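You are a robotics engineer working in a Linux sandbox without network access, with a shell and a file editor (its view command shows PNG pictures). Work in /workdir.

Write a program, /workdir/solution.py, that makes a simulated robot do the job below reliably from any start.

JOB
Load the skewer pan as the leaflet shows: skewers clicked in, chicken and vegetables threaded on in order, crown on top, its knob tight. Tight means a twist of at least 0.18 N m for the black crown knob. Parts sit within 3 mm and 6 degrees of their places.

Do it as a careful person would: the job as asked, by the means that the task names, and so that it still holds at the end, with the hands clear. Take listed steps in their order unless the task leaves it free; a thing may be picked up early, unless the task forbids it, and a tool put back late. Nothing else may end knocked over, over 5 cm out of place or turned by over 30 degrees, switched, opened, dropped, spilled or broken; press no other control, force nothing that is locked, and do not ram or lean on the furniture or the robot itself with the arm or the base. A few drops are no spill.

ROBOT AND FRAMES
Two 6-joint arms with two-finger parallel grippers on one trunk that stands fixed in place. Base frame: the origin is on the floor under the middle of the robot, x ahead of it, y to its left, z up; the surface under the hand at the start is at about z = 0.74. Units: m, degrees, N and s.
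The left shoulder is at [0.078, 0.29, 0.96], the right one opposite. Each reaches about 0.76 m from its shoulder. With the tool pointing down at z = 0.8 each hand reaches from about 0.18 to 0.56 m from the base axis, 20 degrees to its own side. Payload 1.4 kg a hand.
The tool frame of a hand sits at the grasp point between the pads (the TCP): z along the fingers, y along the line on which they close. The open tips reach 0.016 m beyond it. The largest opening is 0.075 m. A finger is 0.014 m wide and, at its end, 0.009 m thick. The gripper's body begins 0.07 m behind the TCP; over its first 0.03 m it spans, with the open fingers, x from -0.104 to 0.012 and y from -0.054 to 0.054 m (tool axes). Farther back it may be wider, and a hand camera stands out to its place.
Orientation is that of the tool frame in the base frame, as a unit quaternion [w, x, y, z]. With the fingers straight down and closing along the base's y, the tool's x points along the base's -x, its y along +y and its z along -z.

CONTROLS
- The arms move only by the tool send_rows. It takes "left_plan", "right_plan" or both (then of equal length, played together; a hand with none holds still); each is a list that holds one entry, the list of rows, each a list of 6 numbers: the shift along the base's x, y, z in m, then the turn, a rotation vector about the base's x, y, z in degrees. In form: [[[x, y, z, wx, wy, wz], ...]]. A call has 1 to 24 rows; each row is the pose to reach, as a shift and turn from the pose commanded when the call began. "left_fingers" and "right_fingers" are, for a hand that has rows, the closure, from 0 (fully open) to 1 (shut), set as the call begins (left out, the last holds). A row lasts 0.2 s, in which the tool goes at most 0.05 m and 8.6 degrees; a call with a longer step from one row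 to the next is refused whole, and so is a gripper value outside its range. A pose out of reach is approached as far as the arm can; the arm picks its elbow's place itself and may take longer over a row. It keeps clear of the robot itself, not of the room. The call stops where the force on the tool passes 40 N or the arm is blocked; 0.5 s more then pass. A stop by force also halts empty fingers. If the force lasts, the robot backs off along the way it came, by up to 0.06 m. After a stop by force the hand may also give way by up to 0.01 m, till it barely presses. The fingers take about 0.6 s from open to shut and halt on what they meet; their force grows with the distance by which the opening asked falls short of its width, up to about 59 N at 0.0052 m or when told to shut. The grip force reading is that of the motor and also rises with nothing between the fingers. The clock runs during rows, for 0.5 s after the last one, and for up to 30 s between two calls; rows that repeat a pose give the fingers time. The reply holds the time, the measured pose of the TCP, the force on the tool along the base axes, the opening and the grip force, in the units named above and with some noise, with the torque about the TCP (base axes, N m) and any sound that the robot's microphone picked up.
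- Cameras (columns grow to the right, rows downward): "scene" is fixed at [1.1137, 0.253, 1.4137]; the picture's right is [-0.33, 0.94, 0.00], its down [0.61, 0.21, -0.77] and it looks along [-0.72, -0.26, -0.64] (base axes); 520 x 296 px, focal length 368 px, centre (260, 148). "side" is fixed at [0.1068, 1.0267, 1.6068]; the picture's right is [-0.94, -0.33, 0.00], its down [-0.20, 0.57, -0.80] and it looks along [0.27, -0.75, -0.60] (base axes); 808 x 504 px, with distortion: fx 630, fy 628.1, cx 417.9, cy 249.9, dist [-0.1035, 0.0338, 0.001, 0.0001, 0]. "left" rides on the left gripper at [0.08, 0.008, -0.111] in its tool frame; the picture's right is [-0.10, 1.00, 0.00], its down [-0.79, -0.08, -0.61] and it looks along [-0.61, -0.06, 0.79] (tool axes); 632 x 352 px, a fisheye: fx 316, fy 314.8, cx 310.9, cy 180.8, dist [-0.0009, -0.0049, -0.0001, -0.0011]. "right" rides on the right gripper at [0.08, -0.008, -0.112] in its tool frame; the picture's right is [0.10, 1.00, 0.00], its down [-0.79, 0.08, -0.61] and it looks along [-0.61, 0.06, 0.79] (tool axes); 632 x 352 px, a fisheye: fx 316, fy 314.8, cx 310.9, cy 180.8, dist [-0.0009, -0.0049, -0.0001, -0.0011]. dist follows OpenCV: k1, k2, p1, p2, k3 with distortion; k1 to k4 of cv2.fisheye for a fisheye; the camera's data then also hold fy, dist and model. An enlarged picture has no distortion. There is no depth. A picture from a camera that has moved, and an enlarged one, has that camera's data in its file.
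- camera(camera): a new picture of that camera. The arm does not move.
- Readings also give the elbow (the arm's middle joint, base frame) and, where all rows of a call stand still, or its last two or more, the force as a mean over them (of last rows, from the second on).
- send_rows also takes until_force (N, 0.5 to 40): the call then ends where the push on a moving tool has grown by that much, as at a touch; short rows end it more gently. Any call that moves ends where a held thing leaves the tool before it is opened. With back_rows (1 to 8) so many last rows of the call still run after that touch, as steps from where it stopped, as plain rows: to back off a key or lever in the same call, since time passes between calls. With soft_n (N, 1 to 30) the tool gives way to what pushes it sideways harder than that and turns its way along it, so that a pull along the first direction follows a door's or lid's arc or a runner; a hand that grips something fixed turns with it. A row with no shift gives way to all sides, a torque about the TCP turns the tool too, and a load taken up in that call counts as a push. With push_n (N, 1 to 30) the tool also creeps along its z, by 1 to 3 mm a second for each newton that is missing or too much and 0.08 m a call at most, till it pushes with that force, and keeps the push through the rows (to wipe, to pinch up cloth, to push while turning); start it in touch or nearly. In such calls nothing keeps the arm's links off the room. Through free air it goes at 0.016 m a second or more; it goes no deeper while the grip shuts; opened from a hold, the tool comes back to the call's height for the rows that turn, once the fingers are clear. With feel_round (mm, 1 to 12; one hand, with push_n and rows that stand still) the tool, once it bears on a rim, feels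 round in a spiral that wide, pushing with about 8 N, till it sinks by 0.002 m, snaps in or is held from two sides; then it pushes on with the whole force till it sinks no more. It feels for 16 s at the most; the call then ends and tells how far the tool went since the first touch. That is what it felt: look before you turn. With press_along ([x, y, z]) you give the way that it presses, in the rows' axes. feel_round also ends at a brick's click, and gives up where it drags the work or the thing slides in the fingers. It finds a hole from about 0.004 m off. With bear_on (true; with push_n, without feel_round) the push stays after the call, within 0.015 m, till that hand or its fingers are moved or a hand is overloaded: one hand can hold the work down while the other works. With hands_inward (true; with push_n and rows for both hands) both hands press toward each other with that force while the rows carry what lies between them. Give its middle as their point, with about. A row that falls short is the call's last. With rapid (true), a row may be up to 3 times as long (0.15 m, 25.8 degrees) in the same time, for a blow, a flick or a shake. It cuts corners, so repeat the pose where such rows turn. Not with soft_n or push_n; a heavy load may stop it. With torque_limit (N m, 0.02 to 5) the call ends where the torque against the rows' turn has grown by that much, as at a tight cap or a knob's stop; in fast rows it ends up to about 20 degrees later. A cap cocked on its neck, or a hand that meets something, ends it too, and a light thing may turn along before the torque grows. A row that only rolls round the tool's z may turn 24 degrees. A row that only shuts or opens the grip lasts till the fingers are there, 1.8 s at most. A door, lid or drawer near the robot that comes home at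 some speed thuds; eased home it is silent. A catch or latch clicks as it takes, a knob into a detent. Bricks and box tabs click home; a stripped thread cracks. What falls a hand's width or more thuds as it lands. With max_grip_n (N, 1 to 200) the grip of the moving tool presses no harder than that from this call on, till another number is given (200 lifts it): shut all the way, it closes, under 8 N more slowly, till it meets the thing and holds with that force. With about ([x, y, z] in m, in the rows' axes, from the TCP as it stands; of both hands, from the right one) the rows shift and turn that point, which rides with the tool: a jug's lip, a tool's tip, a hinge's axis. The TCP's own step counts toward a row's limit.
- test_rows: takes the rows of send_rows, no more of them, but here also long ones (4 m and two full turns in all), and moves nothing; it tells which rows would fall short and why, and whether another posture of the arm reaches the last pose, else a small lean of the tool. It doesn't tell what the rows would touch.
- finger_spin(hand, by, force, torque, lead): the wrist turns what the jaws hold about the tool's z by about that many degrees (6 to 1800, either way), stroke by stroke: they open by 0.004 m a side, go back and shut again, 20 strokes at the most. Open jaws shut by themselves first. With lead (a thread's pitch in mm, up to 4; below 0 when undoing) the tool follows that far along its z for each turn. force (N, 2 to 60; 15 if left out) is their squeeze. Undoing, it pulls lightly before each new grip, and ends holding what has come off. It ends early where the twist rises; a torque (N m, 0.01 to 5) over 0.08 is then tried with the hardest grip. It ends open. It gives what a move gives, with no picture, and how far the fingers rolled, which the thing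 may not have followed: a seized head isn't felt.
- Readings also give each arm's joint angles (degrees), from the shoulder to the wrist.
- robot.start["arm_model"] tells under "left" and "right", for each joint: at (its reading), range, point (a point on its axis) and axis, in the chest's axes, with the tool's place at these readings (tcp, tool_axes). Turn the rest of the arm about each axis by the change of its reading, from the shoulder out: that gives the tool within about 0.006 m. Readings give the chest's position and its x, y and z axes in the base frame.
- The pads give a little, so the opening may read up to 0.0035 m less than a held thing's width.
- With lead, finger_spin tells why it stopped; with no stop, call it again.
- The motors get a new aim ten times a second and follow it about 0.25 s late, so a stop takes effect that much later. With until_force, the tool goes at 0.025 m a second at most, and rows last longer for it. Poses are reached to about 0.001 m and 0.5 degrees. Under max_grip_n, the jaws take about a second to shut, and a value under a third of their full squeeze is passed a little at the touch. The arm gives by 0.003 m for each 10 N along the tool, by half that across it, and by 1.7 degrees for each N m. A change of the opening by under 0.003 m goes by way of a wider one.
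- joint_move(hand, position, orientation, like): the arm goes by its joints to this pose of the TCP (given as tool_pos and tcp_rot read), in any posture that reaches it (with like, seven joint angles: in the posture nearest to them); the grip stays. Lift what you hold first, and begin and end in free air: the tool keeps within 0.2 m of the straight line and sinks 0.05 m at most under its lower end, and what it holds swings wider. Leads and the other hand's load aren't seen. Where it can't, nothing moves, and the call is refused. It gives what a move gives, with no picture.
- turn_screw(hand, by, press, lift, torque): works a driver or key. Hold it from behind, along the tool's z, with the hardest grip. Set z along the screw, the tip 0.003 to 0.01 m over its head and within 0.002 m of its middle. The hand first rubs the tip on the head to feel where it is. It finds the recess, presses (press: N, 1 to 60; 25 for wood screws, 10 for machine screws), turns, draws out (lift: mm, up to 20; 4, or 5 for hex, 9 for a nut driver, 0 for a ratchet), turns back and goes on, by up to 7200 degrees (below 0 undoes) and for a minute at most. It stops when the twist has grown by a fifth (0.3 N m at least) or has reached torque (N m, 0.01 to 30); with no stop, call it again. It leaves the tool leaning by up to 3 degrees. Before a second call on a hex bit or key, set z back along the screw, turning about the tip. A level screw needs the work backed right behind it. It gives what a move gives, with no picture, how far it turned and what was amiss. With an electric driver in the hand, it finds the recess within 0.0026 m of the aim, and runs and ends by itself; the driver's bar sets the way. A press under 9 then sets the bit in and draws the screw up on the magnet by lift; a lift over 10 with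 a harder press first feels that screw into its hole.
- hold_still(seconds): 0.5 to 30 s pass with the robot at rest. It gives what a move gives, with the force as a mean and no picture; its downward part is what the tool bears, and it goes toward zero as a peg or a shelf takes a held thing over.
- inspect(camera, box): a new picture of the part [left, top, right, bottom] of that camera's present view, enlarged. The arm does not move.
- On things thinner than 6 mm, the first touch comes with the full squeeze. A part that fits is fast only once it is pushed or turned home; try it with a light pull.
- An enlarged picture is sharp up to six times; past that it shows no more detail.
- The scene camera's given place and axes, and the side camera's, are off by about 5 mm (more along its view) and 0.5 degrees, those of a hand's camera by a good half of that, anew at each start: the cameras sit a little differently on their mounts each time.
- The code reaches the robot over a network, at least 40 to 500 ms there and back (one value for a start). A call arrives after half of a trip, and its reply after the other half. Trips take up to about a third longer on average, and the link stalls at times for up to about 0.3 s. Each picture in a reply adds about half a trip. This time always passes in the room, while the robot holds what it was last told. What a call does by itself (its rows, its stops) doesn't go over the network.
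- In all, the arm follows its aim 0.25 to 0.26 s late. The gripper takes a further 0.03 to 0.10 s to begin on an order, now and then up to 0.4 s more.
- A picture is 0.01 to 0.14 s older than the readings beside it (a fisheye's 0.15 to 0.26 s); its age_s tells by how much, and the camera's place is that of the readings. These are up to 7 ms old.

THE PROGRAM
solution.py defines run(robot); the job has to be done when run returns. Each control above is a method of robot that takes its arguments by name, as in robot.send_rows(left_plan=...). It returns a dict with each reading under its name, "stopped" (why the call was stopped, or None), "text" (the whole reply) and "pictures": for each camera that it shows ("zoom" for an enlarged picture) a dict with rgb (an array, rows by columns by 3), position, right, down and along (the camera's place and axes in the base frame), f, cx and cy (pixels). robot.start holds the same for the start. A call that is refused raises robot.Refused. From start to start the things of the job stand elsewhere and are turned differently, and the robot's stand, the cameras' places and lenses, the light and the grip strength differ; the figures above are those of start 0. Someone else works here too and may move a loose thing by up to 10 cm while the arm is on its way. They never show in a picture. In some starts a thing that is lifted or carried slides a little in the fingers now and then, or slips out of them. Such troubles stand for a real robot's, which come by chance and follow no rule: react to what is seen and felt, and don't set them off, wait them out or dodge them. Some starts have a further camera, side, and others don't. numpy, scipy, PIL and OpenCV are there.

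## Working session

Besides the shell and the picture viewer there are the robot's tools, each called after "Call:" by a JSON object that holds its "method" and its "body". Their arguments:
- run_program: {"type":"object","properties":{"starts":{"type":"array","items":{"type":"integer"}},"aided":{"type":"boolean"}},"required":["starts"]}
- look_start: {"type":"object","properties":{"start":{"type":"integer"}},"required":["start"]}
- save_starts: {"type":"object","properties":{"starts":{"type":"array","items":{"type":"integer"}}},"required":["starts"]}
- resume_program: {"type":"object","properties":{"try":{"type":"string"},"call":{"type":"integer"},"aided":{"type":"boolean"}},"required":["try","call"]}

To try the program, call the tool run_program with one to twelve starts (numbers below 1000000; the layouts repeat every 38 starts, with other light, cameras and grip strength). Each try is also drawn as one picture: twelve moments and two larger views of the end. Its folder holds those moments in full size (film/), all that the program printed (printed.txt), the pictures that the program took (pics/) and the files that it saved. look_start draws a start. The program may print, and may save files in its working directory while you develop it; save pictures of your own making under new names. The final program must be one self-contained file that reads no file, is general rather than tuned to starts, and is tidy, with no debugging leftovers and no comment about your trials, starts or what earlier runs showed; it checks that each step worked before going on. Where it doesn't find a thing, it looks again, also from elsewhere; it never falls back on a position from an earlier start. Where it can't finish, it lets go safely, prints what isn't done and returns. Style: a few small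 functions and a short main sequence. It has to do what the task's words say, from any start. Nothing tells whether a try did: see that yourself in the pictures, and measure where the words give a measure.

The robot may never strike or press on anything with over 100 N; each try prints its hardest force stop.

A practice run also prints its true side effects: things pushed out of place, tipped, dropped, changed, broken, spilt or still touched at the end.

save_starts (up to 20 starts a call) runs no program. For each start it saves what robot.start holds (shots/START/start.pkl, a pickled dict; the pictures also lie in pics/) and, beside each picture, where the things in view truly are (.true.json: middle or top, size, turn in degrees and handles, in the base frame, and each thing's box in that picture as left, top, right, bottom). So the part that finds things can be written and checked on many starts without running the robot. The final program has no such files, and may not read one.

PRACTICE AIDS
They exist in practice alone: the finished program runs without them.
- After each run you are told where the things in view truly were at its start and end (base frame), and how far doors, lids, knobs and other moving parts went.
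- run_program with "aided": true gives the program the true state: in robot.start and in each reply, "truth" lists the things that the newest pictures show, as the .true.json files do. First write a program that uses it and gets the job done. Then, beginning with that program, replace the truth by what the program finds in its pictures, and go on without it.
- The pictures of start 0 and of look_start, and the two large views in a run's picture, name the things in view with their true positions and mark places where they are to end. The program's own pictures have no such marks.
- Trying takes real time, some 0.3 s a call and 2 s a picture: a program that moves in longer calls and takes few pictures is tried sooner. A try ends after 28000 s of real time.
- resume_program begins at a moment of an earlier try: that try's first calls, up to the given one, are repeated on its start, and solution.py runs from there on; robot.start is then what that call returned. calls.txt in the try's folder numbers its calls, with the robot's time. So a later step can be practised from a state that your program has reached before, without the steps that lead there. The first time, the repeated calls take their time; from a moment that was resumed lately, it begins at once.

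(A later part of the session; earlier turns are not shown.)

Call:
{"method": "run_program", "body": {"starts": [185,186,188,189,190,191,192,193,194,195,196,197], "aided": false}}

```text
start 185: the program ran to its end; ended at 1817 s after 987 calls; force stops 0; side effects: none; picture: runs/049_start185/film.png
truly, at the start (base frame, m): skewer pan middle [0.493, -0.008, 0.821], turned -87.0 degrees; squash round middle [0.358, 0.189, 0.761], turned -75.0 degrees; chicken chunk middle [0.441, 0.514, 0.751], turned 74.0 degrees; courgette round middle [0.374, 0.44, 0.761], turned 127.0 degrees; carrot round middle [0.247, 0.499, 0.751], turned -138.0 degrees; courgette round middle [0.319, 0.512, 0.751], turned -22.0 degrees; chicken chunk middle [0.299, 0.413, 0.761], turned -8.0 degrees; courgette round middle [0.266, 0.196, 0.761], turned 168.0 degrees; squash round middle [0.534, 0.195, 0.751], turned 117.0 degrees; carrot round middle [0.501, 0.365, 0.756], turned -9.0 degrees; chicken chunk middle [0.608, 0.331, 0.751], turned 28.0 degrees; carrot round middle [0.438, 0.217, 0.761], turned 0.0 degrees; squash round middle [0.38, 0.331, 0.761], turned 151.0 degrees; three-armed crown middle [0.283, -0.173, 0.749], turned 105.0 degrees; steel skewer middle [0.262, 0.113, 0.823], turned -93.0 degrees; steel skewer middle [0.26, 0.068, 0.823], turned -93.0 degrees
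truly, at the end (base frame, m): skewer pan middle [0.424, -0.027, 0.821], turned -92.0 degrees; squash round middle [0.487, 0.005, 0.784], turned -92.0 degrees; chicken chunk middle [0.396, 0.062, 0.784], turned 43.0 degrees; courgette round middle [0.397, 0.062, 0.806], turned 111.0 degrees; carrot round middle [0.396, 0.061, 0.85], turned 162.0 degrees; courgette round middle [0.488, 0.004, 0.828], turned 127.0 degrees; chicken chunk middle [0.393, -0.045, 0.806], turned -83.0 degrees; courgette round middle [0.393, -0.046, 0.784], turned 135.0 degrees; squash round middle [0.396, 0.061, 0.828], turned 145.0 degrees; carrot round middle [0.392, -0.046, 0.828], turned -98.0 degrees; chicken chunk middle [0.487, 0.004, 0.85], turned -17.0 degrees; carrot round middle [0.488, 0.004, 0.806], turned -30.0 degrees; squash round middle [0.393, -0.047, 0.85], turned 122.0 degrees; three-armed crown middle [0.417, -0.006, 0.884], turned 147.0 degrees; steel skewer middle [0.397, 0.061, 0.823], turned -153.0 degrees; steel skewer middle [0.393, -0.046, 0.823], turned 176.0 degrees
The pan is loaded.

start 186: the program ran to its end; ended at 1910 s after 1037 calls; force stops 0; side effects: none; picture: runs/049_start186/film.png
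truly, at the start (base frame, m): skewer pan middle [0.463, -0.033, 0.821], turned -90.0 degrees; squash round middle [0.279, 0.446, 0.761], turned 3.0 degrees; chicken chunk middle [0.248, 0.118, 0.751], turned -166.0 degrees; courgette round middle [0.498, 0.391, 0.758], turned -113.0 degrees; carrot round middle [0.226, 0.275, 0.751], turned -53.0 degrees; courgette round middle [0.361, 0.217, 0.761], turned -75.0 degrees; chicken chunk middle [0.579, 0.482, 0.751], turned -176.0 degrees; courgette round middle [0.545, 0.26, 0.751], turned -175.0 degrees; squash round middle [0.576, 0.17, 0.751], turned -116.0 degrees; carrot round middle [0.307, 0.319, 0.761], turned -73.0 degrees; chicken chunk middle [0.404, 0.513, 0.751], turned 46.0 degrees; carrot round middle [0.404, 0.136, 0.751], turned 75.0 degrees; squash round middle [0.442, 0.261, 0.761], turned 103.0 degrees; three-armed crown middle [0.298, -0.205, 0.749], turned -87.0 degrees; steel skewer middle [0.294, 0.032, 0.823], turned -102.0 degrees; steel skewer middle [0.284, -0.012, 0.823], turned -102.0 degrees
truly, at the end (base frame, m): skewer pan middle [0.447, -0.054, 0.821], turned -87.0 degrees; squash round middle [0.417, -0.076, 0.85], turned -57.0 degrees; chicken chunk middle [0.412, 0.032, 0.784], turned -166.0 degrees; courgette round middle [0.411, 0.031, 0.806], turned -142.0 degrees; carrot round middle [0.412, 0.031, 0.85], turned -37.0 degrees; courgette round middle [0.417, -0.076, 0.784], turned -105.0 degrees; chicken chunk middle [0.417, -0.075, 0.806], turned 122.0 degrees; courgette round middle [0.507, -0.018, 0.828], turned -136.0 degrees; squash round middle [0.508, -0.017, 0.784], turned -78.0 degrees; carrot round middle [0.418, -0.075, 0.828], turned -75.0 degrees; chicken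 chunk middle [0.507, -0.017, 0.85], turned -27.0 degrees; carrot round middle [0.507, -0.017, 0.806], turned 30.0 degrees; squash round middle [0.411, 0.031, 0.828], turned 115.0 degrees; three-armed crown middle [0.46, -0.02, 0.884], turned -87.0 degrees; steel skewer middle [0.412, 0.032, 0.823], turned -133.0 degrees; steel skewer middle [0.417, -0.076, 0.823], turned -162.0 degrees
Setback: the squash is not where it was
The pan is loaded.

start 188: the program ran to its end; ended at 1757 s after 917 calls; force stops 0; side effects: none; picture: runs/049_start188/film.png
truly, at the start (base frame, m): skewer pan middle [0.55, -0.23, 0.821], turned -90.0 degrees; squash round middle [0.437, -0.027, 0.761], turned 82.0 degrees; chicken chunk middle [0.378, 0.297, 0.751], turned -12.0 degrees; courgette round middle [0.649, 0.144, 0.751], turned -119.0 degrees; carrot round middle [0.269, 0.01, 0.751], turned 3.0 degrees; courgette round middle [0.42, 0.049, 0.761], turned -141.0 degrees; chicken chunk middle [0.639, 0.254, 0.751], turned -86.0 degrees; courgette round middle [0.299, 0.281, 0.756], turned -145.0 degrees; squash round middle [0.314, -0.082, 0.751], turned 134.0 degrees; carrot round middle [0.544, 0.293, 0.751], turned -69.0 degrees; chicken chunk middle [0.278, 0.204, 0.751], turned 160.0 degrees; carrot round middle [0.623, -0.058, 0.751], turned -62.0 degrees; squash round middle [0.514, 0.053, 0.761], turned 86.0 degrees; three-armed crown middle [0.365, -0.398, 0.749], turned -92.0 degrees; steel skewer middle [0.377, -0.156, 0.823], turned -86.0 degrees; steel skewer middle [0.38, -0.201, 0.823], turned -86.0 degrees
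truly, at the end (base frame, m): skewer pan middle [0.524, -0.234, 0.821], turned -93.0 degrees; squash round middle [0.492, -0.253, 0.85], turned 99.0 degrees; chicken chunk middle [0.587, -0.203, 0.85], turned -164.0 degrees; courgette round middle [0.498, -0.144, 0.806], turned 134.0 degrees; carrot round middle [0.491, -0.252, 0.828], turned 64.0 degrees; courgette round middle [0.492, -0.252, 0.784], turned 129.0 degrees; chicken chunk middle [0.498, -0.145, 0.784], turned 153.0 degrees; courgette round middle [0.587, -0.204, 0.828], turned 172.0 degrees; squash round middle [0.497, -0.145, 0.828], turned 150.0 degrees; carrot round middle [0.497, -0.145, 0.85], turned -98.0 degrees; chicken chunk middle [0.492, -0.252, 0.806], turned 129.0 degrees; carrot round middle [0.587, -0.203, 0.806], turned -45.0 degrees; squash round middle [0.587, -0.204, 0.784], turned 56.0 degrees; three-armed crown middle [0.54, -0.201, 0.884], turned -94.0 degrees; steel skewer middle [0.498, -0.145, 0.823], turned -131.0 degrees; steel skewer middle [0.492, -0.252, 0.823], turned -131.0 degrees
The pan is loaded.

start 189: the program ran to its end; ended at 2014 s after 1009 calls; force stops 0; side effects: none; picture: runs/049_start189/film.png
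truly, at the start (base frame, m): skewer pan middle [0.559, -0.172, 0.821], turned -90.0 degrees; squash round middle [0.419, -0.024, 0.751], turned 5.0 degrees; chicken chunk middle [0.33, 0.243, 0.751], turned -44.0 degrees; courgette round middle [0.685, 0.298, 0.751], turned -154.0 degrees; carrot round middle [0.391, 0.326, 0.757], turned 69.0 degrees; courgette round middle [0.426, 0.159, 0.761], turned 154.0 degrees; chicken chunk middle [0.519, 0.281, 0.761], turned -121.0 degrees; courgette round middle [0.634, 0.002, 0.751], turned -93.0 degrees; squash round middle [0.345, 0.028, 0.757], turned -157.0 degrees; carrot round middle [0.529, 0.22, 0.761], turned 90.0 degrees; chicken chunk middle [0.602, 0.247, 0.756], turned -38.0 degrees; carrot round middle [0.649, 0.131, 0.751], turned -73.0 degrees; squash round middle [0.489, 0.044, 0.761], turned 78.0 degrees; three-armed crown middle [0.341, -0.336, 0.749], turned 71.0 degrees; steel skewer middle [0.372, -0.117, 0.823], turned -82.0 degrees; steel skewer middle [0.378, -0.161, 0.823], turned -82.0 degrees
truly, at the end (base frame, m): skewer pan middle [0.505, -0.166, 0.821], turned -116.0 degrees; squash round middle [0.514, -0.074, 0.828], turned 125.0 degrees; chicken chunk middle [0.468, -0.17, 0.806], turned -106.0 degrees; courgette round middle [0.515, -0.073, 0.806], turned -154.0 degrees; carrot round middle [0.514, -0.074, 0.85], turned -58.0 degrees; courgette round middle [0.468, -0.17, 0.784], turned 125.0 degrees; chicken chunk middle [0.575, -0.163, 0.85], turned 101.0 degrees; courgette round middle [0.574, -0.163, 0.828], turned -121.0 degrees; squash round middle [0.467, -0.17, 0.85], turned -142.0 degrees; carrot round middle [0.468, -0.171, 0.828], turned 74.0 degrees; chicken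 chunk middle [0.515, -0.074, 0.784], turned -53.0 degrees; carrot round middle [0.575, -0.163, 0.806], turned -126.0 degrees; squash round middle [0.575, -0.163, 0.784], turned 48.0 degrees; three-armed crown middle [0.506, -0.144, 0.884], turned 124.0 degrees; steel skewer middle [0.515, -0.074, 0.823], turned -160.0 degrees; steel skewer middle [0.468, -0.17, 0.823], turned -161.0 degrees
The pan is loaded.

start 190: the program ran to its end; ended at 1912 s after 976 calls; force stops 0; side effects: none; picture: runs/049_start190/film.png
truly, at the start (base frame, m): skewer pan middle [0.551, -0.165, 0.821], turned -97.0 degrees; squash round middle [0.5, 0.166, 0.761], turned -84.0 degrees; chicken chunk middle [0.444, 0.419, 0.751], turned -33.0 degrees; courgette round middle [0.292, 0.334, 0.757], turned 111.0 degrees; carrot round middle [0.559, 0.088, 0.751], turned -105.0 degrees; courgette round middle [0.441, 0.076, 0.761], turned 95.0 degrees; chicken chunk middle [0.634, 0.079, 0.751], turned 67.0 degrees; courgette round middle [0.299, 0.163, 0.758], turned 1.0 degrees; squash round middle [0.385, 0.182, 0.761], turned -118.0 degrees; carrot round middle [0.511, 0.236, 0.761], turned -61.0 degrees; chicken chunk middle [0.479, 0.359, 0.761], turned -90.0 degrees; carrot round middle [0.28, 0.022, 0.751], turned 40.0 degrees; squash round middle [0.355, 0.007, 0.751], turned -80.0 degrees; three-armed crown middle [0.347, -0.294, 0.749], turned -76.0 degrees; steel skewer middle [0.325, -0.064, 0.823], turned -72.0 degrees; steel skewer middle [0.339, -0.107, 0.823], turned -72.0 degrees
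truly, at the end (base frame, m): skewer pan middle [0.493, -0.155, 0.821], turned -100.0 degrees; squash round middle [0.459, -0.17, 0.85], turned -96.0 degrees; chicken chunk middle [0.559, -0.132, 0.85], turned 157.0 degrees; courgette round middle [0.477, -0.063, 0.806], turned 110.0 degrees; carrot round middle [0.476, -0.064, 0.85], turned -104.0 degrees; courgette round middle [0.459, -0.169, 0.784], turned 83.0 degrees; chicken chunk middle [0.477, -0.063, 0.784], turned 37.0 degrees; courgette round middle [0.559, -0.132, 0.828], turned -57.0 degrees; squash round middle [0.559, -0.132, 0.784], turned -147.0 degrees; carrot round middle [0.459, -0.17, 0.828], turned 136.0 degrees; chicken chunk middle [0.459, -0.169, 0.806], turned -140.0 degrees; carrot round middle [0.559, -0.132, 0.806], turned -78.0 degrees; squash round middle [0.476, -0.064, 0.828], turned -65.0 degrees; three-armed crown middle [0.513, -0.124, 0.884], turned -100.0 degrees; steel skewer middle [0.477, -0.063, 0.823], turned -162.0 degrees; steel skewer middle [0.459, -0.169, 0.823], turned -133.0 degrees
The pan is loaded.

start 191: the program ran to its end; ended at 2210 s after 1234 calls; force stops 0; side effects: none; picture: runs/049_start191/film.png
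truly, at the start (base frame, m): skewer pan middle [0.513, -0.083, 0.821], turned -90.0 degrees; squash round middle [0.298, 0.103, 0.756], turned -36.0 degrees; chicken chunk middle [0.256, 0.283, 0.751], turned -109.0 degrees; courgette round middle [0.297, 0.361, 0.758], turned 87.0 degrees; carrot round middle [0.515, 0.31, 0.761], turned 136.0 degrees; courgette round middle [0.608, 0.214, 0.751], turned -122.0 degrees; chicken chunk middle [0.608, 0.322, 0.751], turned -69.0 degrees; courgette round middle [0.545, 0.138, 0.759], turned -133.0 degrees; squash round middle [0.473, 0.121, 0.761], turned -3.0 degrees; carrot round middle [0.458, 0.379, 0.761], turned 141.0 degrees; chicken chunk middle [0.301, 0.47, 0.751], turned 12.0 degrees; carrot round middle [0.394, 0.085, 0.751], turned 80.0 degrees; squash round middle [0.434, 0.464, 0.751], turned 57.0 degrees; three-armed crown middle [0.325, -0.221, 0.749], turned 170.0 degrees; steel skewer middle [0.316, 0.021, 0.823], turned -90.0 degrees; steel skewer middle [0.317, -0.024, 0.823], turned -90.0 degrees
truly, at the end (base frame, m): skewer pan middle [0.461, -0.106, 0.821], turned -92.0 degrees; squash round middle [0.433, -0.019, 0.828], turned -137.0 degrees; chicken chunk middle [0.433, -0.018, 0.784], turned 161.0 degrees; courgette round middle [0.433, -0.019, 0.806], turned 57.0 degrees; carrot round middle [0.429, -0.125, 0.828], turned 82.0 degrees; courgette round middle [0.524, -0.075, 0.828], turned -168.0 degrees; chicken chunk middle [0.525, -0.075, 0.85], turned -129.0 degrees; courgette round middle [0.429, -0.125, 0.784], turned -149.0 degrees; squash round middle [0.524, -0.075, 0.784], turned -20.0 degrees; carrot round middle [0.433, -0.018, 0.85], turned 118.0 degrees; chicken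 chunk middle [0.43, -0.125, 0.806], turned -98.0 degrees; carrot round middle [0.524, -0.075, 0.806], turned 35.0 degrees; squash round middle [0.43, -0.126, 0.85], turned -50.0 degrees; three-armed crown middle [0.477, -0.074, 0.884], turned -92.0 degrees; steel skewer middle [0.433, -0.018, 0.823], turned -103.0 degrees; steel skewer middle [0.43, -0.126, 0.823], turned 173.0 degrees
Setback: the fingers do not get round the skewer
Setback: the courgette is not where it was
Setback: the right arm was stopped: stopped in row 8 (right hand): the held thing left the tool; the commanded pose is now the measured one
The pan is loaded.

start 192: the program ran to its end; ended at 2151 s after 1234 calls; force stops 1, the hardest at 40 N; side effects: none; picture: runs/049_start192/film.png
truly, at the start (base frame, m): skewer pan middle [0.429, -0.15, 0.821], turned -84.0 degrees; squash round middle [0.485, 0.053, 0.751], turned 70.0 degrees; chicken chunk middle [0.222, 0.208, 0.761], turned 168.0 degrees; courgette round middle [0.175, 0.269, 0.751], turned 175.0 degrees; carrot round middle [0.312, 0.118, 0.761], turned 144.0 degrees; courgette round middle [0.394, 0.346, 0.761], turned 59.0 degrees; chicken chunk middle [0.384, 0.419, 0.751], turned -163.0 degrees; courgette round middle [0.313, 0.283, 0.761], turned -6.0 degrees; squash round middle [0.528, 0.239, 0.751], turned 20.0 degrees; carrot round middle [0.472, 0.17, 0.751], turned -179.0 degrees; chicken chunk middle [0.23, 0.412, 0.751], turned 20.0 degrees; carrot round middle [0.231, 0.126, 0.761], turned 166.0 degrees; squash round middle [0.401, 0.1, 0.761], turned 95.0 degrees; three-armed crown middle [0.216, -0.227, 0.749], turned 65.0 degrees; steel skewer middle [0.257, 0.005, 0.823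], turned -87.0 degrees; steel skewer middle [0.259, -0.04, 0.823], turned -87.0 degrees
truly, at the end (base frame, m): skewer pan middle [0.429, -0.15, 0.821], turned -84.0 degrees; squash round middle [0.389, -0.067, 0.828], turned 39.0 degrees; chicken chunk middle [0.487, -0.11, 0.85], turned 123.0 degrees; courgette round middle [0.487, -0.111, 0.828], turned 122.0 degrees; carrot round middle [0.488, -0.11, 0.806], turned 115.0 degrees; courgette round middle [0.389, -0.066, 0.806], turned 94.0 degrees; chicken chunk middle [0.389, -0.066, 0.784], turned 153.0 degrees; courgette round middle [0.4, -0.173, 0.784], turned -52.0 degrees; squash round middle [0.4, -0.172, 0.85], turned -33.0 degrees; carrot round middle [0.4, -0.172, 0.828], turned 138.0 degrees; chicken chunk middle [0.4, -0.173, 0.806], turned -83.0 degrees; carrot round middle [0.389, -0.067, 0.85], turned -121.0 degrees; squash round middle [0.488, -0.11, 0.784], turned 85.0 degrees; three-armed crown middle [0.416, -0.104, 0.884], turned 36.0 degrees; steel skewer middle [0.487, -0.11, 0.823], turned -118.0 degrees; steel skewer middle [0.389, -0.066, 0.823], turned -117.0 degrees
Setback: the chicken is not where it was
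Setback: the fingers do not get round the courgette
Setback: the left arm was stopped: stopped in row 1 (left hand): the force on the tool passed its limit at 40 N (the readings are from after the stop); the commanded pose is now the measured one
Setback: the left arm was stopped: stopped in row 7 (left hand): the held thing left the tool; the commanded pose is now the measured one
The pan is loaded.

start 193: the program ran to its end; ended at 1790 s after 983 calls; force stops 0; side effects: none; picture: runs/049_start193/film.png
truly, at the start (base frame, m): skewer pan middle [0.49, -0.093, 0.821], turned -96.0 degrees; squash round middle [0.582, 0.1, 0.751], turned -38.0 degrees; chicken chunk middle [0.233, 0.225, 0.751], turned -20.0 degrees; courgette round middle [0.441, 0.318, 0.761], turned -16.0 degrees; carrot round middle [0.604, 0.287, 0.751], turned 152.0 degrees; courgette round middle [0.643, 0.419, 0.751], turned 96.0 degrees; chicken chunk middle [0.338, 0.466, 0.751], turned -44.0 degrees; courgette round middle [0.232, 0.352, 0.751], turned -159.0 degrees; squash round middle [0.448, 0.153, 0.761], turned 92.0 degrees; carrot round middle [0.475, 0.081, 0.751], turned -176.0 degrees; chicken chunk middle [0.268, 0.429, 0.756], turned 162.0 degrees; carrot round middle [0.334, 0.272, 0.761], turned 124.0 degrees; squash round middle [0.248, 0.145, 0.758], turned -74.0 degrees; three-armed crown middle [0.293, -0.217, 0.749], turned -80.0 degrees; steel skewer middle [0.307, -0.014, 0.823], turned -117.0 degrees; steel skewer middle [0.286, -0.054, 0.823], turned -117.0 degrees
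truly, at the end (base frame, m): skewer pan middle [0.49, -0.093, 0.821], turned -96.0 degrees; squash round middle [0.456, -0.11, 0.85], turned -69.0 degrees; chicken chunk middle [0.554, -0.067, 0.85], turned -49.0 degrees; courgette round middle [0.467, -0.004, 0.806], turned -50.0 degrees; carrot round middle [0.457, -0.11, 0.828], turned 89.0 degrees; courgette round middle [0.456, -0.11, 0.784], turned 20.0 degrees; chicken chunk middle [0.469, -0.003, 0.784], turned -107.0 degrees; courgette round middle [0.555, -0.066, 0.828], turned 171.0 degrees; squash round middle [0.555, -0.067, 0.784], turned 33.0 degrees; carrot round middle [0.469, -0.003, 0.85], turned -102.0 degrees; chicken chunk middle [0.457, -0.11, 0.806], turned 42.0 degrees; carrot round middle [0.555, -0.066, 0.806], turned 78.0 degrees; squash round middle [0.469, -0.004, 0.828], turned -14.0 degrees; three-armed crown middle [0.508, -0.062, 0.884], turned -96.0 degrees; steel skewer middle [0.468, -0.003, 0.823], turned -157.0 degrees; steel skewer middle [0.457, -0.11, 0.823], turned 168.0 degrees
The pan is loaded.

start 194: the program ran to its end; ended at 1895 s after 1060 calls; force stops 0; side effects: none; picture: runs/049_start194/film.png
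truly, at the start (base frame, m): skewer pan middle [0.444, -0.214, 0.821], turned -97.0 degrees; squash round middle [0.179, -0.037, 0.751], turned -174.0 degrees; chicken chunk middle [0.271, 0.359, 0.751], turned 110.0 degrees; courgette round middle [0.198, 0.225, 0.758], turned 49.0 degrees; carrot round middle [0.527, 0.092, 0.751], turned -160.0 degrees; courgette round middle [0.396, 0.291, 0.761], turned -15.0 degrees; chicken chunk middle [0.21, 0.069, 0.761], turned 36.0 degrees; courgette round middle [0.497, 0.161, 0.751], turned 118.0 degrees; squash round middle [0.261, -0.044, 0.751], turned 104.0 degrees; carrot round middle [0.353, -0.037, 0.751], turned -98.0 degrees; chicken chunk middle [0.187, 0.35, 0.751], turned 116.0 degrees; carrot round middle [0.326, 0.091, 0.761], turned 39.0 degrees; squash round middle [0.516, -0.004, 0.751], turned 93.0 degrees; three-armed crown middle [0.246, -0.32, 0.749], turned -91.0 degrees; steel skewer middle [0.221, -0.124, 0.823], turned -98.0 degrees; steel skewer middle [0.215, -0.168, 0.823], turned -98.0 degrees
truly, at the end (base frame, m): skewer pan middle [0.445, -0.214, 0.821], turned -98.0 degrees; squash round middle [0.411, -0.23, 0.85], turned -115.0 degrees; chicken chunk middle [0.425, -0.123, 0.784], turned 82.0 degrees; courgette round middle [0.51, -0.188, 0.828], turned -31.0 degrees; carrot round middle [0.424, -0.123, 0.85], turned 171.0 degrees; courgette round middle [0.411, -0.23, 0.784], turned -89.0 degrees; chicken chunk middle [0.51, -0.189, 0.85], turned 11.0 degrees; courgette round middle [0.425, -0.123, 0.806], turned 89.0 degrees; squash round middle [0.425, -0.124, 0.828], turned 118.0 degrees; carrot round middle [0.511, -0.188, 0.806], turned -129.0 degrees; chicken chunk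 middle [0.411, -0.23, 0.806], turned 11.0 degrees; carrot round middle [0.411, -0.23, 0.828], turned 28.0 degrees; squash round middle [0.51, -0.188, 0.784], turned 77.0 degrees; three-armed crown middle [0.443, -0.166, 0.884], turned 22.0 degrees; steel skewer middle [0.51, -0.188, 0.823], turned 158.0 degrees; steel skewer middle [0.425, -0.123, 0.823], turned -39.0 degrees
Setback: the chicken is not where it was
Setback: the right arm was stopped: stopped in row 7 (right hand): the held thing left the tool; the commanded pose is now the measured one
The pan is loaded.

start 195: the program ran to its end; ended at 2033 s after 1090 calls; force stops 0; side effects: none; picture: runs/049_start195/film.png
truly, at the start (base frame, m): skewer pan middle [0.559, -0.137, 0.821], turned -89.0 degrees; squash round middle [0.395, 0.093, 0.761], turned -63.0 degrees; chicken chunk middle [0.463, 0.118, 0.761], turned 90.0 degrees; courgette round middle [0.438, 0.217, 0.761], turned -170.0 degrees; carrot round middle [0.553, 0.229, 0.761], turned -67.0 degrees; courgette round middle [0.519, 0.419, 0.751], turned -103.0 degrees; chicken chunk middle [0.287, 0.265, 0.751], turned 11.0 degrees; courgette round middle [0.29, 0.347, 0.751], turned -79.0 degrees; squash round middle [0.433, 0.348, 0.761], turned 117.0 degrees; carrot round middle [0.274, 0.074, 0.751], turned 82.0 degrees; chicken chunk middle [0.445, 0.421, 0.751], turned 26.0 degrees; carrot round middle [0.551, 0.322, 0.761], turned -172.0 degrees; squash round middle [0.606, 0.058, 0.751], turned 2.0 degrees; three-armed crown middle [0.343, -0.301, 0.749], turned -83.0 degrees; steel skewer middle [0.347, -0.043, 0.823], turned -91.0 degrees; steel skewer middle [0.347, -0.088, 0.823], turned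 -91.0 degrees
truly, at the end (base frame, m): skewer pan middle [0.502, -0.168, 0.821], turned -44.0 degrees; squash round middle [0.521, -0.1, 0.784], turned -93.0 degrees; chicken chunk middle [0.417, -0.129, 0.784], turned 80.0 degrees; courgette round middle [0.494, -0.204, 0.784], turned 81.0 degrees; carrot round middle [0.494, -0.204, 0.828], turned 171.0 degrees; courgette round middle [0.521, -0.1, 0.828], turned 103.0 degrees; chicken chunk middle [0.495, -0.204, 0.806], turned -93.0 degrees; courgette round middle [0.418, -0.129, 0.806], turned -167.0 degrees; squash round middle [0.495, -0.204, 0.85], turned -14.0 degrees; carrot round middle [0.521, -0.1, 0.806], turned 36.0 degrees; chicken chunk middle [0.52, -0.1, 0.85], turned -94.0 degrees; carrot round middle [0.417, -0.129, 0.85], turned 145.0 degrees; squash round middle [0.417, -0.129, 0.828], turned -91.0 degrees; three-armed crown middle [0.488, -0.134, 0.884], turned -45.0 degrees; steel skewer middle [0.494, -0.204, 0.823], turned -152.0 degrees; steel skewer middle [0.418, -0.129, 0.823], turned -61.0 degrees
Setback: the fingers do not get round the courgette
Setback: the fingers do not get round the courgette
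The pan is loaded.

start 196: the program ran to its end; ended at 1831 s after 932 calls; force stops 0; side effects: none; picture: runs/049_start196/film.png
truly, at the start (base frame, m): skewer pan middle [0.513, -0.233, 0.821], turned -90.0 degrees; squash round middle [0.35, -0.083, 0.751], turned 112.0 degrees; chicken chunk middle [0.604, 0.311, 0.751], turned -98.0 degrees; courgette round middle [0.375, 0.168, 0.761], turned -5.0 degrees; carrot round middle [0.277, 0.212, 0.751], turned -148.0 degrees; courgette round middle [0.348, 0.079, 0.761], turned 146.0 degrees; chicken chunk middle [0.587, 0.228, 0.751], turned 138.0 degrees; courgette round middle [0.429, 0.067, 0.761], turned -149.0 degrees; squash round middle [0.636, 0.0, 0.751], turned 37.0 degrees; carrot round middle [0.515, -0.066, 0.751], turned 45.0 degrees; chicken chunk middle [0.337, 0.315, 0.751], turned -114.0 degrees; carrot round middle [0.453, 0.138, 0.761], turned -35.0 degrees; squash round middle [0.426, -0.05, 0.756], turned -164.0 degrees; three-armed crown middle [0.341, -0.413, 0.749], turned -98.0 degrees; steel skewer middle [0.33, -0.169, 0.823], turned -65.0 degrees; steel skewer middle [0.349, -0.209, 0.823], turned -65.0 degrees
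truly, at the end (base frame, m): skewer pan middle [0.515, -0.227, 0.821], turned -94.0 degrees; squash round middle [0.579, -0.198, 0.784], turned 93.0 degrees; chicken chunk middle [0.483, -0.245, 0.806], turned -145.0 degrees; courgette round middle [0.49, -0.138, 0.806], turned -98.0 degrees; carrot round middle [0.49, -0.138, 0.85], turned -167.0 degrees; courgette round middle [0.579, -0.198, 0.828], turned 113.0 degrees; chicken chunk middle [0.49, -0.139, 0.784], turned 135.0 degrees; courgette round middle [0.483, -0.245, 0.784], turned -171.0 degrees; squash round middle [0.482, -0.245, 0.85], turned 78.0 degrees; carrot round middle [0.483, -0.245, 0.828], turned 66.0 degrees; chicken chunk middle [0.579, -0.198, 0.85], turned 133.0 degrees; carrot round middle [0.579, -0.198, 0.806], turned -39.0 degrees; squash round middle [0.489, -0.138, 0.828], turned -91.0 degrees; three-armed crown middle [0.533, -0.194, 0.884], turned -94.0 degrees; steel skewer middle [0.483, -0.245, 0.823], turned -129.0 degrees; steel skewer middle [0.49, -0.138, 0.823], turned -10.0 degrees
Setback: the pan is not where it was
The pan is loaded.

start 197: the program ran to its end; ended at 2491 s after 1074 calls; force stops 0; side effects: none; picture: runs/049_start197/film.png
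truly, at the start (base frame, m): skewer pan middle [0.594, -0.191, 0.821], turned -98.0 degrees; squash round middle [0.345, 0.058, 0.757], turned 32.0 degrees; chicken chunk middle [0.52, 0.071, 0.761], turned -114.0 degrees; courgette round middle [0.615, 0.202, 0.751], turned 37.0 degrees; carrot round middle [0.384, 0.361, 0.751], turned -146.0 degrees; courgette round middle [0.513, 0.171, 0.761], turned 139.0 degrees; chicken chunk middle [0.666, 0.29, 0.751], turned 164.0 degrees; courgette round middle [0.405, 0.288, 0.761], turned -103.0 degrees; squash round middle [0.676, 0.081, 0.751], turned -174.0 degrees; carrot round middle [0.633, -0.009, 0.751], turned -167.0 degrees; chicken chunk middle [0.319, 0.253, 0.751], turned -40.0 degrees; carrot round middle [0.469, 0.375, 0.751], turned -140.0 degrees; squash round middle [0.544, 0.274, 0.761], turned -88.0 degrees; three-armed crown middle [0.385, -0.346, 0.749], turned -90.0 degrees; steel skewer middle [0.382, -0.099, 0.823], turned -75.0 degrees; steel skewer middle [0.394, -0.142, 0.823], turned -75.0 degrees
truly, at the end (base frame, m): skewer pan middle [0.53, -0.18, 0.821], turned -140.0 degrees; squash round middle [0.494, -0.169, 0.85], turned -13.0 degrees; chicken chunk middle [0.576, -0.1, 0.784], turned -130.0 degrees; courgette round middle [0.576, -0.1, 0.806], turned -7.0 degrees; carrot round middle [0.577, -0.1, 0.85], turned 151.0 degrees; courgette round middle [0.494, -0.169, 0.784], turned 97.0 degrees; chicken chunk middle [0.595, -0.205, 0.85], turned 75.0 degrees; courgette round middle [0.595, -0.206, 0.828], turned -177.0 degrees; squash round middle [0.576, -0.1, 0.828], turned 156.0 degrees; carrot round middle [0.596, -0.206, 0.806], turned 148.0 degrees; chicken chunk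 middle [0.494, -0.169, 0.806], turned -116.0 degrees; carrot round middle [0.494, -0.168, 0.828], turned 144.0 degrees; squash round middle [0.595, -0.206, 0.784], turned -179.0 degrees; three-armed crown middle [0.56, -0.144, 0.884], turned -20.0 degrees; steel skewer middle [0.494, -0.169, 0.823], turned -15.0 degrees; steel skewer middle [0.595, -0.205, 0.823], turned -136.0 degrees
Setback: the pan is not where it was
The pan is loaded.
```

View /workdir/runs/049_start197/film.png

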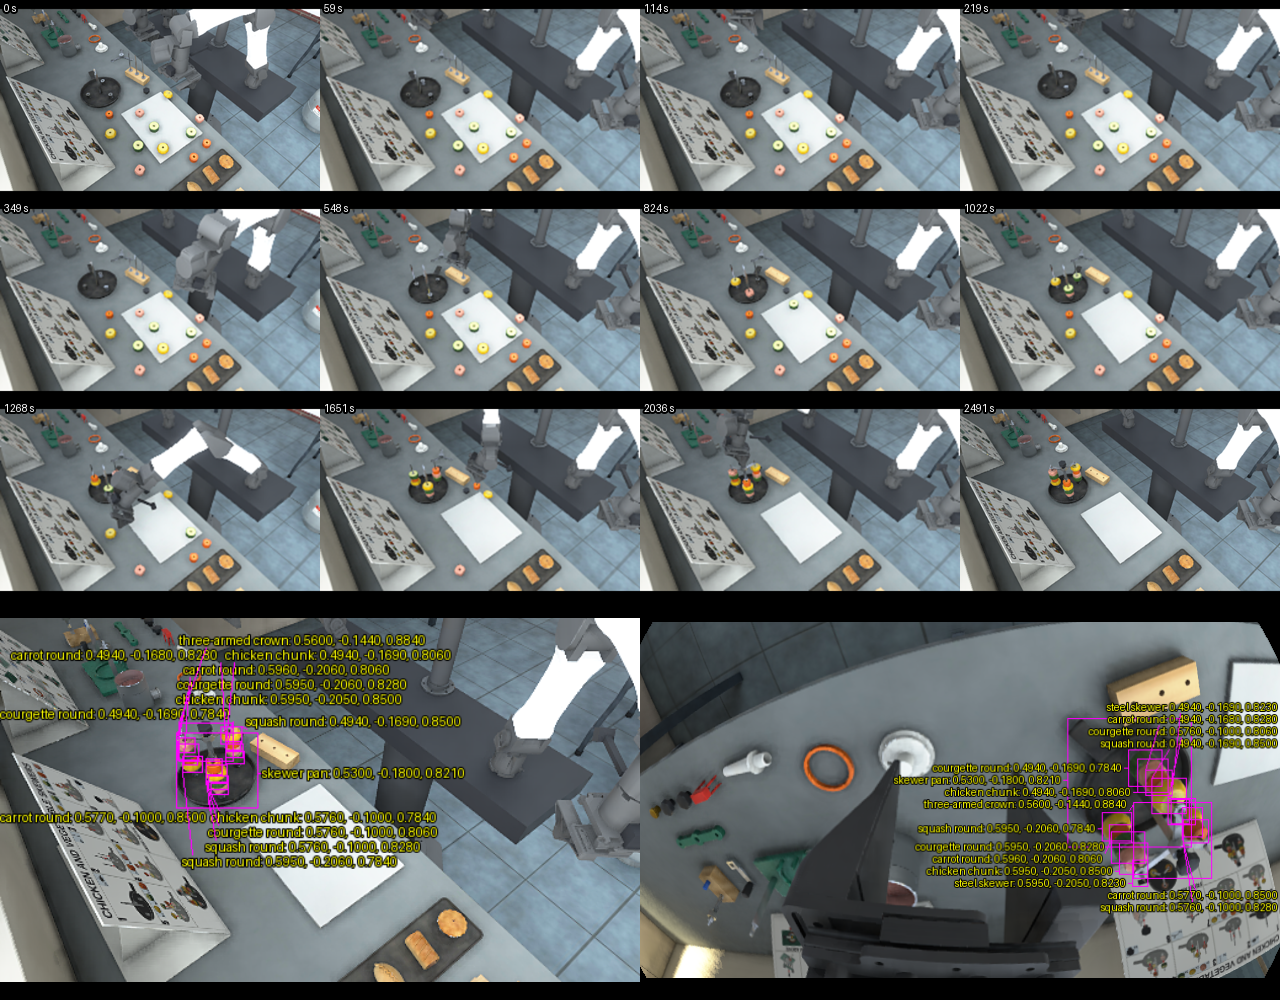

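```bash
cd /workdir; ls runs/049_start197 runs/049_start197/film; ls runs/049_start197/pics | tail -5; tail -12 runs/049_start197/calls.txt | cut -c1-250
```

```text
runs/049_start197:
calls.txt
film
film.png
pics
printed.txt
solution.py

runs/049_start197/film:
00_0s.png
01_59s.png
02_114s.png
03_219s.png
04_349s.png
05_548s.png
06_824s.png
07_1022s.png
08_1268s.png
09_1651s.png
10_2036s.png
11_2491s.png
967_zoom.png
979_zoom.json
979_zoom.png
991_zoom.json
991_zoom.png
1063 2465.7 s send_rows
1064 2467.5 s send_rows
1065 2469.2 s send_rows
1066 2471.0 s send_rows
1067 2472.4 s send_rows
1068 2473.8 s send_rows
1069 2475.5 s send_rows
1070 2480.1 s send_rows
1071 2480.7 s inspect
1072 2483.5 s send_rows
1073 2484.8 s send_rows
1074 2490.6 s send_rows
```

```bash
cd /workdir; cat > lastzoom.py <<'E'
import sys,glob,os,re
from PIL import Image,ImageDraw
run=sys.argv[1]
ds=sorted(glob.glob('runs/%s_start*'%run))
W=400
m=Image.new('RGB',(W*4,W*((len(ds)+3)//4)))
for i,d in enumerate(ds):
    f=sorted(glob.glob(d+'/pics/*_zoom.png'),key=lambda p:int(os.path.basename(p).split('_')[0]))[-1]
    im=Image.open(f).convert('RGB').resize((W,W));ImageDraw.Draw(im).text((5,5),d[5:]+' '+os.path.basename(f),fill=(255,255,0))
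    m.paste(im,(W*(i%4),W*(i//4)))
m.save('pics/m.png')
E
python lastzoom.py 049
```

```text
(no output)
```

View /workdir/pics/m.png

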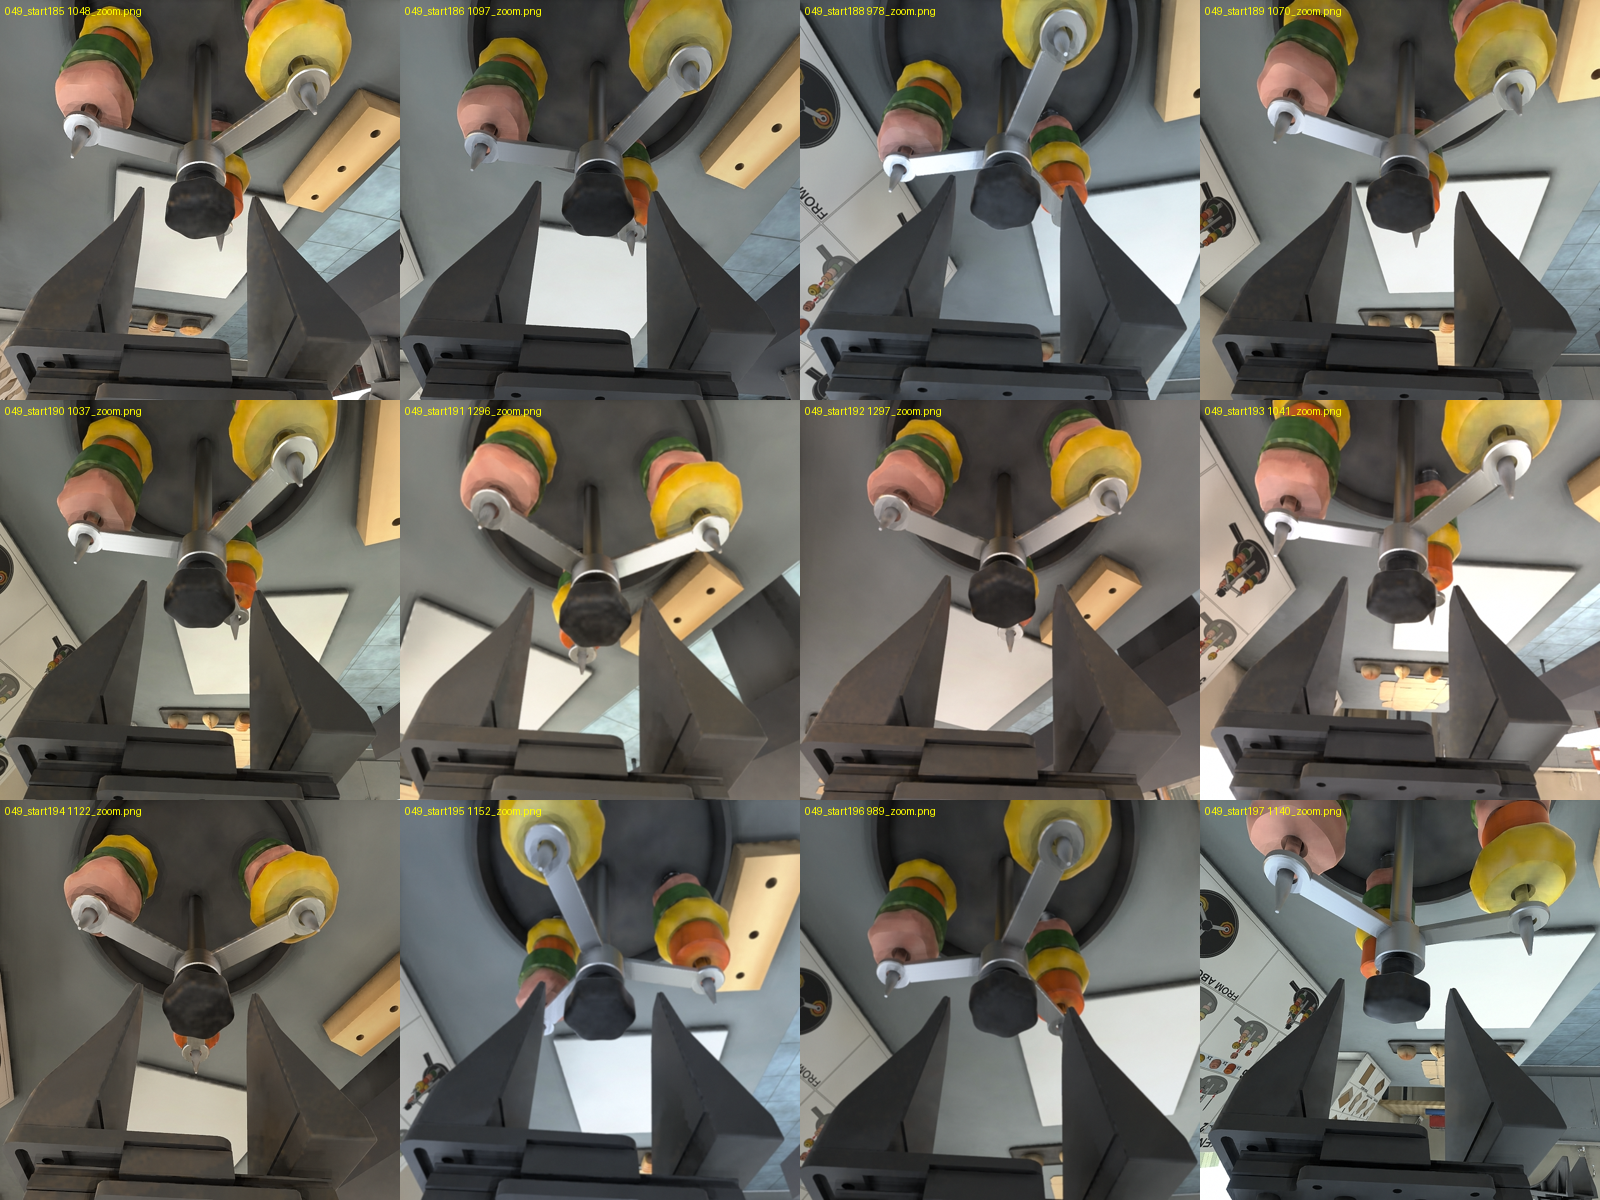

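```bash
cd /workdir; ls -d runs/*_start15 runs/*_start53 runs/*_start91 runs/*_start129 runs/*_start167 2>/dev/null; cat simplan.py | head -120; cat mk.sh; cat src/dbg.py
```

```text
runs/005_start15
runs/025_start15
runs/028_start15
runs/033_start15
runs/046_start167
# offline: run the step planning with teleporting hands
from dev import *
import dev,time,sys
G=vars(dev);out=[]
def take(job,arm,part,rot):
    job.parts.remove(part);pos=grasp_point(part,rot);arm.held=Part(part.kind,(part.pos-pos)@rot,rot.T@part.rot);arm.at=(pos,rot)
    arm.pose=lambda q=None:arm.at
    out.append('%s%s%d'%('' if arm.side=='right' else 'L',part.kind[:3],round(lean_of(rot))))
def set_down(job,arm,spot,rot):
    job.parts.append(Part(arm.held.kind,spot,spin(bearing(rot@arm.held.rot[:,0]))));arm.held=None;out.append('>%d'%round(lean_of(rot)))
def slide(job,part,least):
    rating,level,arm,leg=best_slide(job,part)
    if rating<=least: return False
    P=leg(level)[0];part.pos=part.pos+P[2][0]-P[1][0];out.append('SLIDE');return True
G.update(slide=slide,take=take,set_down=set_down,trace_plan=lambda *a:None)
def sim(job):
    arm=job.right;done=[ORIGIN,0]
    for shift,twist in islice(iter(lambda: next_tow(job),None),3):
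        arm.state[15:]+=[*shift[:2],twist];out.append('(s%d t%d)'%(length(shift)*1000,twist))
    out.append('pan%.2f rem%d|'%(length((job.pan()[0]-arm.base)*FLAT),remoteness(job,ORIGIN,0)*1000));make_room(job);out.append('|')
    while steps_left(job):
        name,step,*a=steps_left(job)[0]
        if step is click_in: rot=fetch(job,'skewer',job.socket(a[0]),TABLE+.175);job.stacks[a[0]]=0;job.sounds[a[0]]=['snap']
        elif step is thread:
            if not any(job.stacks): make_room(job)
            i=a[0];entry=SKEWER-COLLAR-PIECE*job.stacks[i]
            rot=fetch(job,LAYERS[job.stacks[i]][i],job.next_seat(i)+UP*(entry-.04),TABLE+.195,i);job.stacks[i]+=1
        elif step is put_crown: rot=fetch(job,'crown',job.pan()[0]+UP*SHOULDER,TABLE+.205);job.mounted.append('crown')
        elif step is start_knob: rot=fetch(job,'knob',job.pan()[0]+UP*(SHOULDER+HUB),TABLE+.21);job.mounted+=['knob','tight']
        arm.held=None;out.append(',')
if __name__=='__main__':
  for run in sys.argv[1:]:
    out.clear();t=time.time()
    try: sim(runjob(run))
    except Trouble as e: out.append(str(e))
    print(run,'%ds'%(time.time()-t),''.join(o if o[0] in '>,' else ' '+o for o in out),flush=True)
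#!/bin/bash
cd /workdir; cat src/[a-z]_*.py src/dbg.py ${1:-exp.py} > solution.py; python -c "import ast;ast.parse(open('solution.py').read())"

# ---- dev only
import pickle,os
np.set_printoptions(suppress=True,linewidth=220,precision=1,floatmode='fixed')
_N=[0]
def overlay(view,shape,pos,rot,im=None,col=(0,255,0)):
    sc=2 if view.fisheye is not None else 1
    if im is None:
        im=cv2.resize(view.rgb[:,:,::-1],None,fx=sc,fy=sc,interpolation=cv2.INTER_CUBIC)
        m=cv2.resize(view.clear,None,fx=sc,fy=sc,interpolation=cv2.INTER_NEAREST)<.5;im[m]=(im[m]*[1,.75,.75]).astype(np.uint8)
    px=view.pixels(shape((view.pos-pos)@rot)[:,0]@rot.T+pos)
    for u,v in np.clip((px+.5)*sc-.5,-99,1999): cv2.circle(im,(int(u*16),int(v*16)),18,col,-1,cv2.LINE_AA,4)
    return im
def trace(tag,view,shape,pos,rot,support):
    if pos is None: return
    _N[0]+=1;im=overlay(view,shape,pos,rot);cv2.putText(im,'%d %s %.2f'%(_N[0],tag,support),(5,25),0,.8,(0,255,255),2)
    cv2.imwrite(OUT+'t%03d_%s.jpg'%(_N[0],tag),im,[cv2.IMWRITE_JPEG_QUALITY,85])
    print('  [%d]'%_N[0],tag,'%.2f'%support,pos*1000,np.degrees(turn_of(rot)))
OUT=''
def show(A,tag='',p=None,R=None):
    r=A.reply;h=A.side;a,b=A.pose()
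    print(tag,'t',r['clock'],*(['err',(a-p)*1000] if p is not None else ['p',a*1000]),*([np.degrees(turn_of(b@R.T))] if R is not None else []),'F',r[h+'_wrist_force'],'gap',A.gap,sounds(r))
def sounds(r): return [l for l in r['text'].split('\n') if l.strip() and not l.startswith(('left_','right_','clock','chest','truth','taken','stops so far','left joints','right joints')) and 'cx and cy' not in l and 'picture' not in l and 'pics/' not in l]
def things(r,name): return [t for t in r.get('truth',[]) if name in t['name']]
def pan_truth(r):
    pan=things(r,'pan')[0];y=np.radians(pan['yaw']);return np.array([*(np.array(pan['centre'][:2])-0.0335*np.array([np.cos(y),np.sin(y)])),0.74]),pan['yaw']
LOG=[]
class Spy:
    n=0
    def __init__(s,robot): s.r=robot;s.start=robot.start;s.Refused=robot.Refused;s.last=robot.start;Spy.me=s
    def __getattr__(s,k):
        f=getattr(s.r,k)
        def g(**kw):
            r=f(**kw);Spy.n+=1
            if r.get('truth'): s.last=r;TRUE.update({(t['name'],round(t['centre'][0],2),round(t['centre'][1],2)):t for t in r['truth']})
            if sounds(r): print('   SOUND',Spy.n,sounds(r))
            return r
        return g
_look=Arm.look
def _look2(s,*a,**k):
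    v=_look(s,*a,**k);v.n=Spy.n;LOG.append(dict(n=Spy.n,zoom=bool(a),side=s.side,pos=v.pos,axes=v.axes,tool=s.pose(),gap=s.gap,q=s.links(),state=s.state.copy(),cov=s.cov.copy(),truth=Spy.me.last.get('truth')))
    pickle.dump(LOG,open(OUT+'views.pkl','wb'));return v
Arm.look=_look2
def trace_arm(A,tag,p=None,R=None): show(A,'  '+tag,p,R)
def trace_hold(A,seat):
    p,r=A.pose();print('  hold t',A.reply['clock'],'off',offset(A,seat)*1000,'tilt',(r@A.held.rot[:,2])[:2]*57.3,'in hand',A.held.pos*1000,'F',A.reply[A.side+'_wrist_force'],'gap',A.gap)
def true_parts(robot):
    """Parts from the start's truth (aided experiments)."""
    T=robot.start['truth'];out=[]
    for t in T:
        c=np.array(t['centre']);k=t['name'].split()[0]
        if k in FOOD: out.append(Part(k,c-UP*.011))
        if 'crown' in t['name']: out.append(Part('crown',at_height(c-.0155*towards(t['yaw']+90),TABLE),spin(t['yaw'])))
    sk=[np.array(t['centre']) for t in T if 'steel' in t['name']]
    a,b=sorted(sk,key=lambda p:-p[1])[:2];out.append(Part('block',at_height(b,TABLE),spin(bearing(a-b)-90)))
    out+=[Part('skewer',at_height(p,TABLE+BLOCK_TOP)) for p in (a,b,2*b-a)]
    return out
def calib(job,A,robot):
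    robot.camera(camera='scene');c,yaw=pan_truth(robot.last)
    A.state[15:]=[*c[:2],yaw];A.cov[15:,15:]=np.diag([.01,.01,3])**2
    rad=bearing(c-A.base)
    for h,l,z in ((0,10,1.0),(-45,0,.97),(-15,30,1.0),(45,0,.97),(15,20,1.08)):
        for more in range(0,40,5):
            p,r=viewpoint(A,c+UP*.03,attitude(rad+h,l+more),z);q=A.solve(p,r,A.middle)
            if q is not None and length((p-A.base)*FLAT)>.17: A.swing(q);ok=sight_pan(job, A, A.look());break
    print(ok,A.state[:6],A.state[6:12]*1000,np.degrees(A.state[12:15]),(A.state[15:17]-c[:2])*1000,A.state[17]-yaw)
def lh(r): return (round(np.degrees(np.arcsin(-r[2,0]))),round(bearing(-r[:,0]))) if r is not None else None
def trace_plan(tag,rots): print('plan',tag,[lh(r) for r in rots])
def trace_peaks(ch,shape,best): print('  peaks',getattr(getattr(shape,'__self__',0),'kind','pan'),[(np.round(ch.points[c][:2],2).tolist(),round(float(best[c]),2)) for c in ch.peaks(best,.15,3)])
def trace_tint(*t): print('  tint',np.array(t)*100)
def trace_parts(job):
    T=list(TRUE.values());out=[]
    for p in job.parts:
        d=[length((np.array(t['centre'])-p.pos)*FLAT) for t in T if p.kind in t['name']]
        out.append('%s %.2f t%d %s'%(p.kind[:4],p.support,p.tilt(),'%d'%(min(d)*1000) if d else np.round(p.pos[:2]*1000)))
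    print('PARTS',len(out),out)
    pickle.dump(dict(parts=[(p.kind,p.pos,p.rot,p.support) for p in job.parts],states=(job.left.state,job.right.state)),open(OUT+'survey%d.pkl'%(1+sum(f.startswith('survey') for f in os.listdir(OUT or '.'))),'wb'))
TRUE={}
def trace_vacant(view,ch,near): print('  vacant',near.sum(),*([int(100*np.median(x[near])) for x in (ch.light,ch.colour)] if near.any() else []))
TW=[]
def trace_twist(t):
    if t is not None: return TW.append(t)
    out=np.round(np.array(TW)*100).astype(int).tolist();TW.clear();return out
def trace_step(job,name): print('STEP',name,job.right.reply['clock'])
def trace_robot(robot): return Spy(robot)
def trace_trouble(e):
    import traceback
    if not isinstance(e,Trouble): print('CRASH',traceback.format_exc())
    print('TROUBLE',e)
_print=print
def print(*a):
    with open(OUT+'log.txt','a') as f: _print(*a,file=f)
```

Call:
{"method": "look_start", "body": {"start": 15}}

```text
clock: 0.0
left_tool_pos: [0.2783, 0.1863, 1.0214]
left_tcp_rot: [0.004, 0.003, 1.0, -0.011]
left_wrist_force: [0.0, 0.2, -1.1]
left_torque: [0.0, 0.0, -0.03]
left_finger_gap: 0.075
left_finger_force: 0.2
left_joint angles: [23.0, 2.8, 0.0, 92.2, 84.0, 89.0, 22.5]
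left_elbow: [0.0924, 0.2885, 1.2218]
right_tool_pos: [0.3061, -0.1279, 1.0111]
right_tcp_rot: [-0.001, -0.008, 1.0, 0.008]
right_wrist_force: [-0.7, 0.0, 0.3]
right_torque: [0.03, 0.02, 0.02]
right_finger_gap: 0.075
right_finger_force: 0.1
right_joint angles: [30.3, 14.6, 0.0, 81.0, 84.0, 89.1, 29.3]
right_elbow: [0.1348, -0.2551, 1.2157]
chest position: [-0.0006, -0.0002, 0.9607]
chest axes: [[1.0, 0.0, 0.0], [0.0, 1.0, 0.0], [0.0, 0.0, 1.0]]
pictures: runs/050_start15/pics/000_scene.png, runs/050_start15/pics/000_right.png, runs/050_start15/pics/000_left.png, runs/050_start15/pics/000_side.png
```

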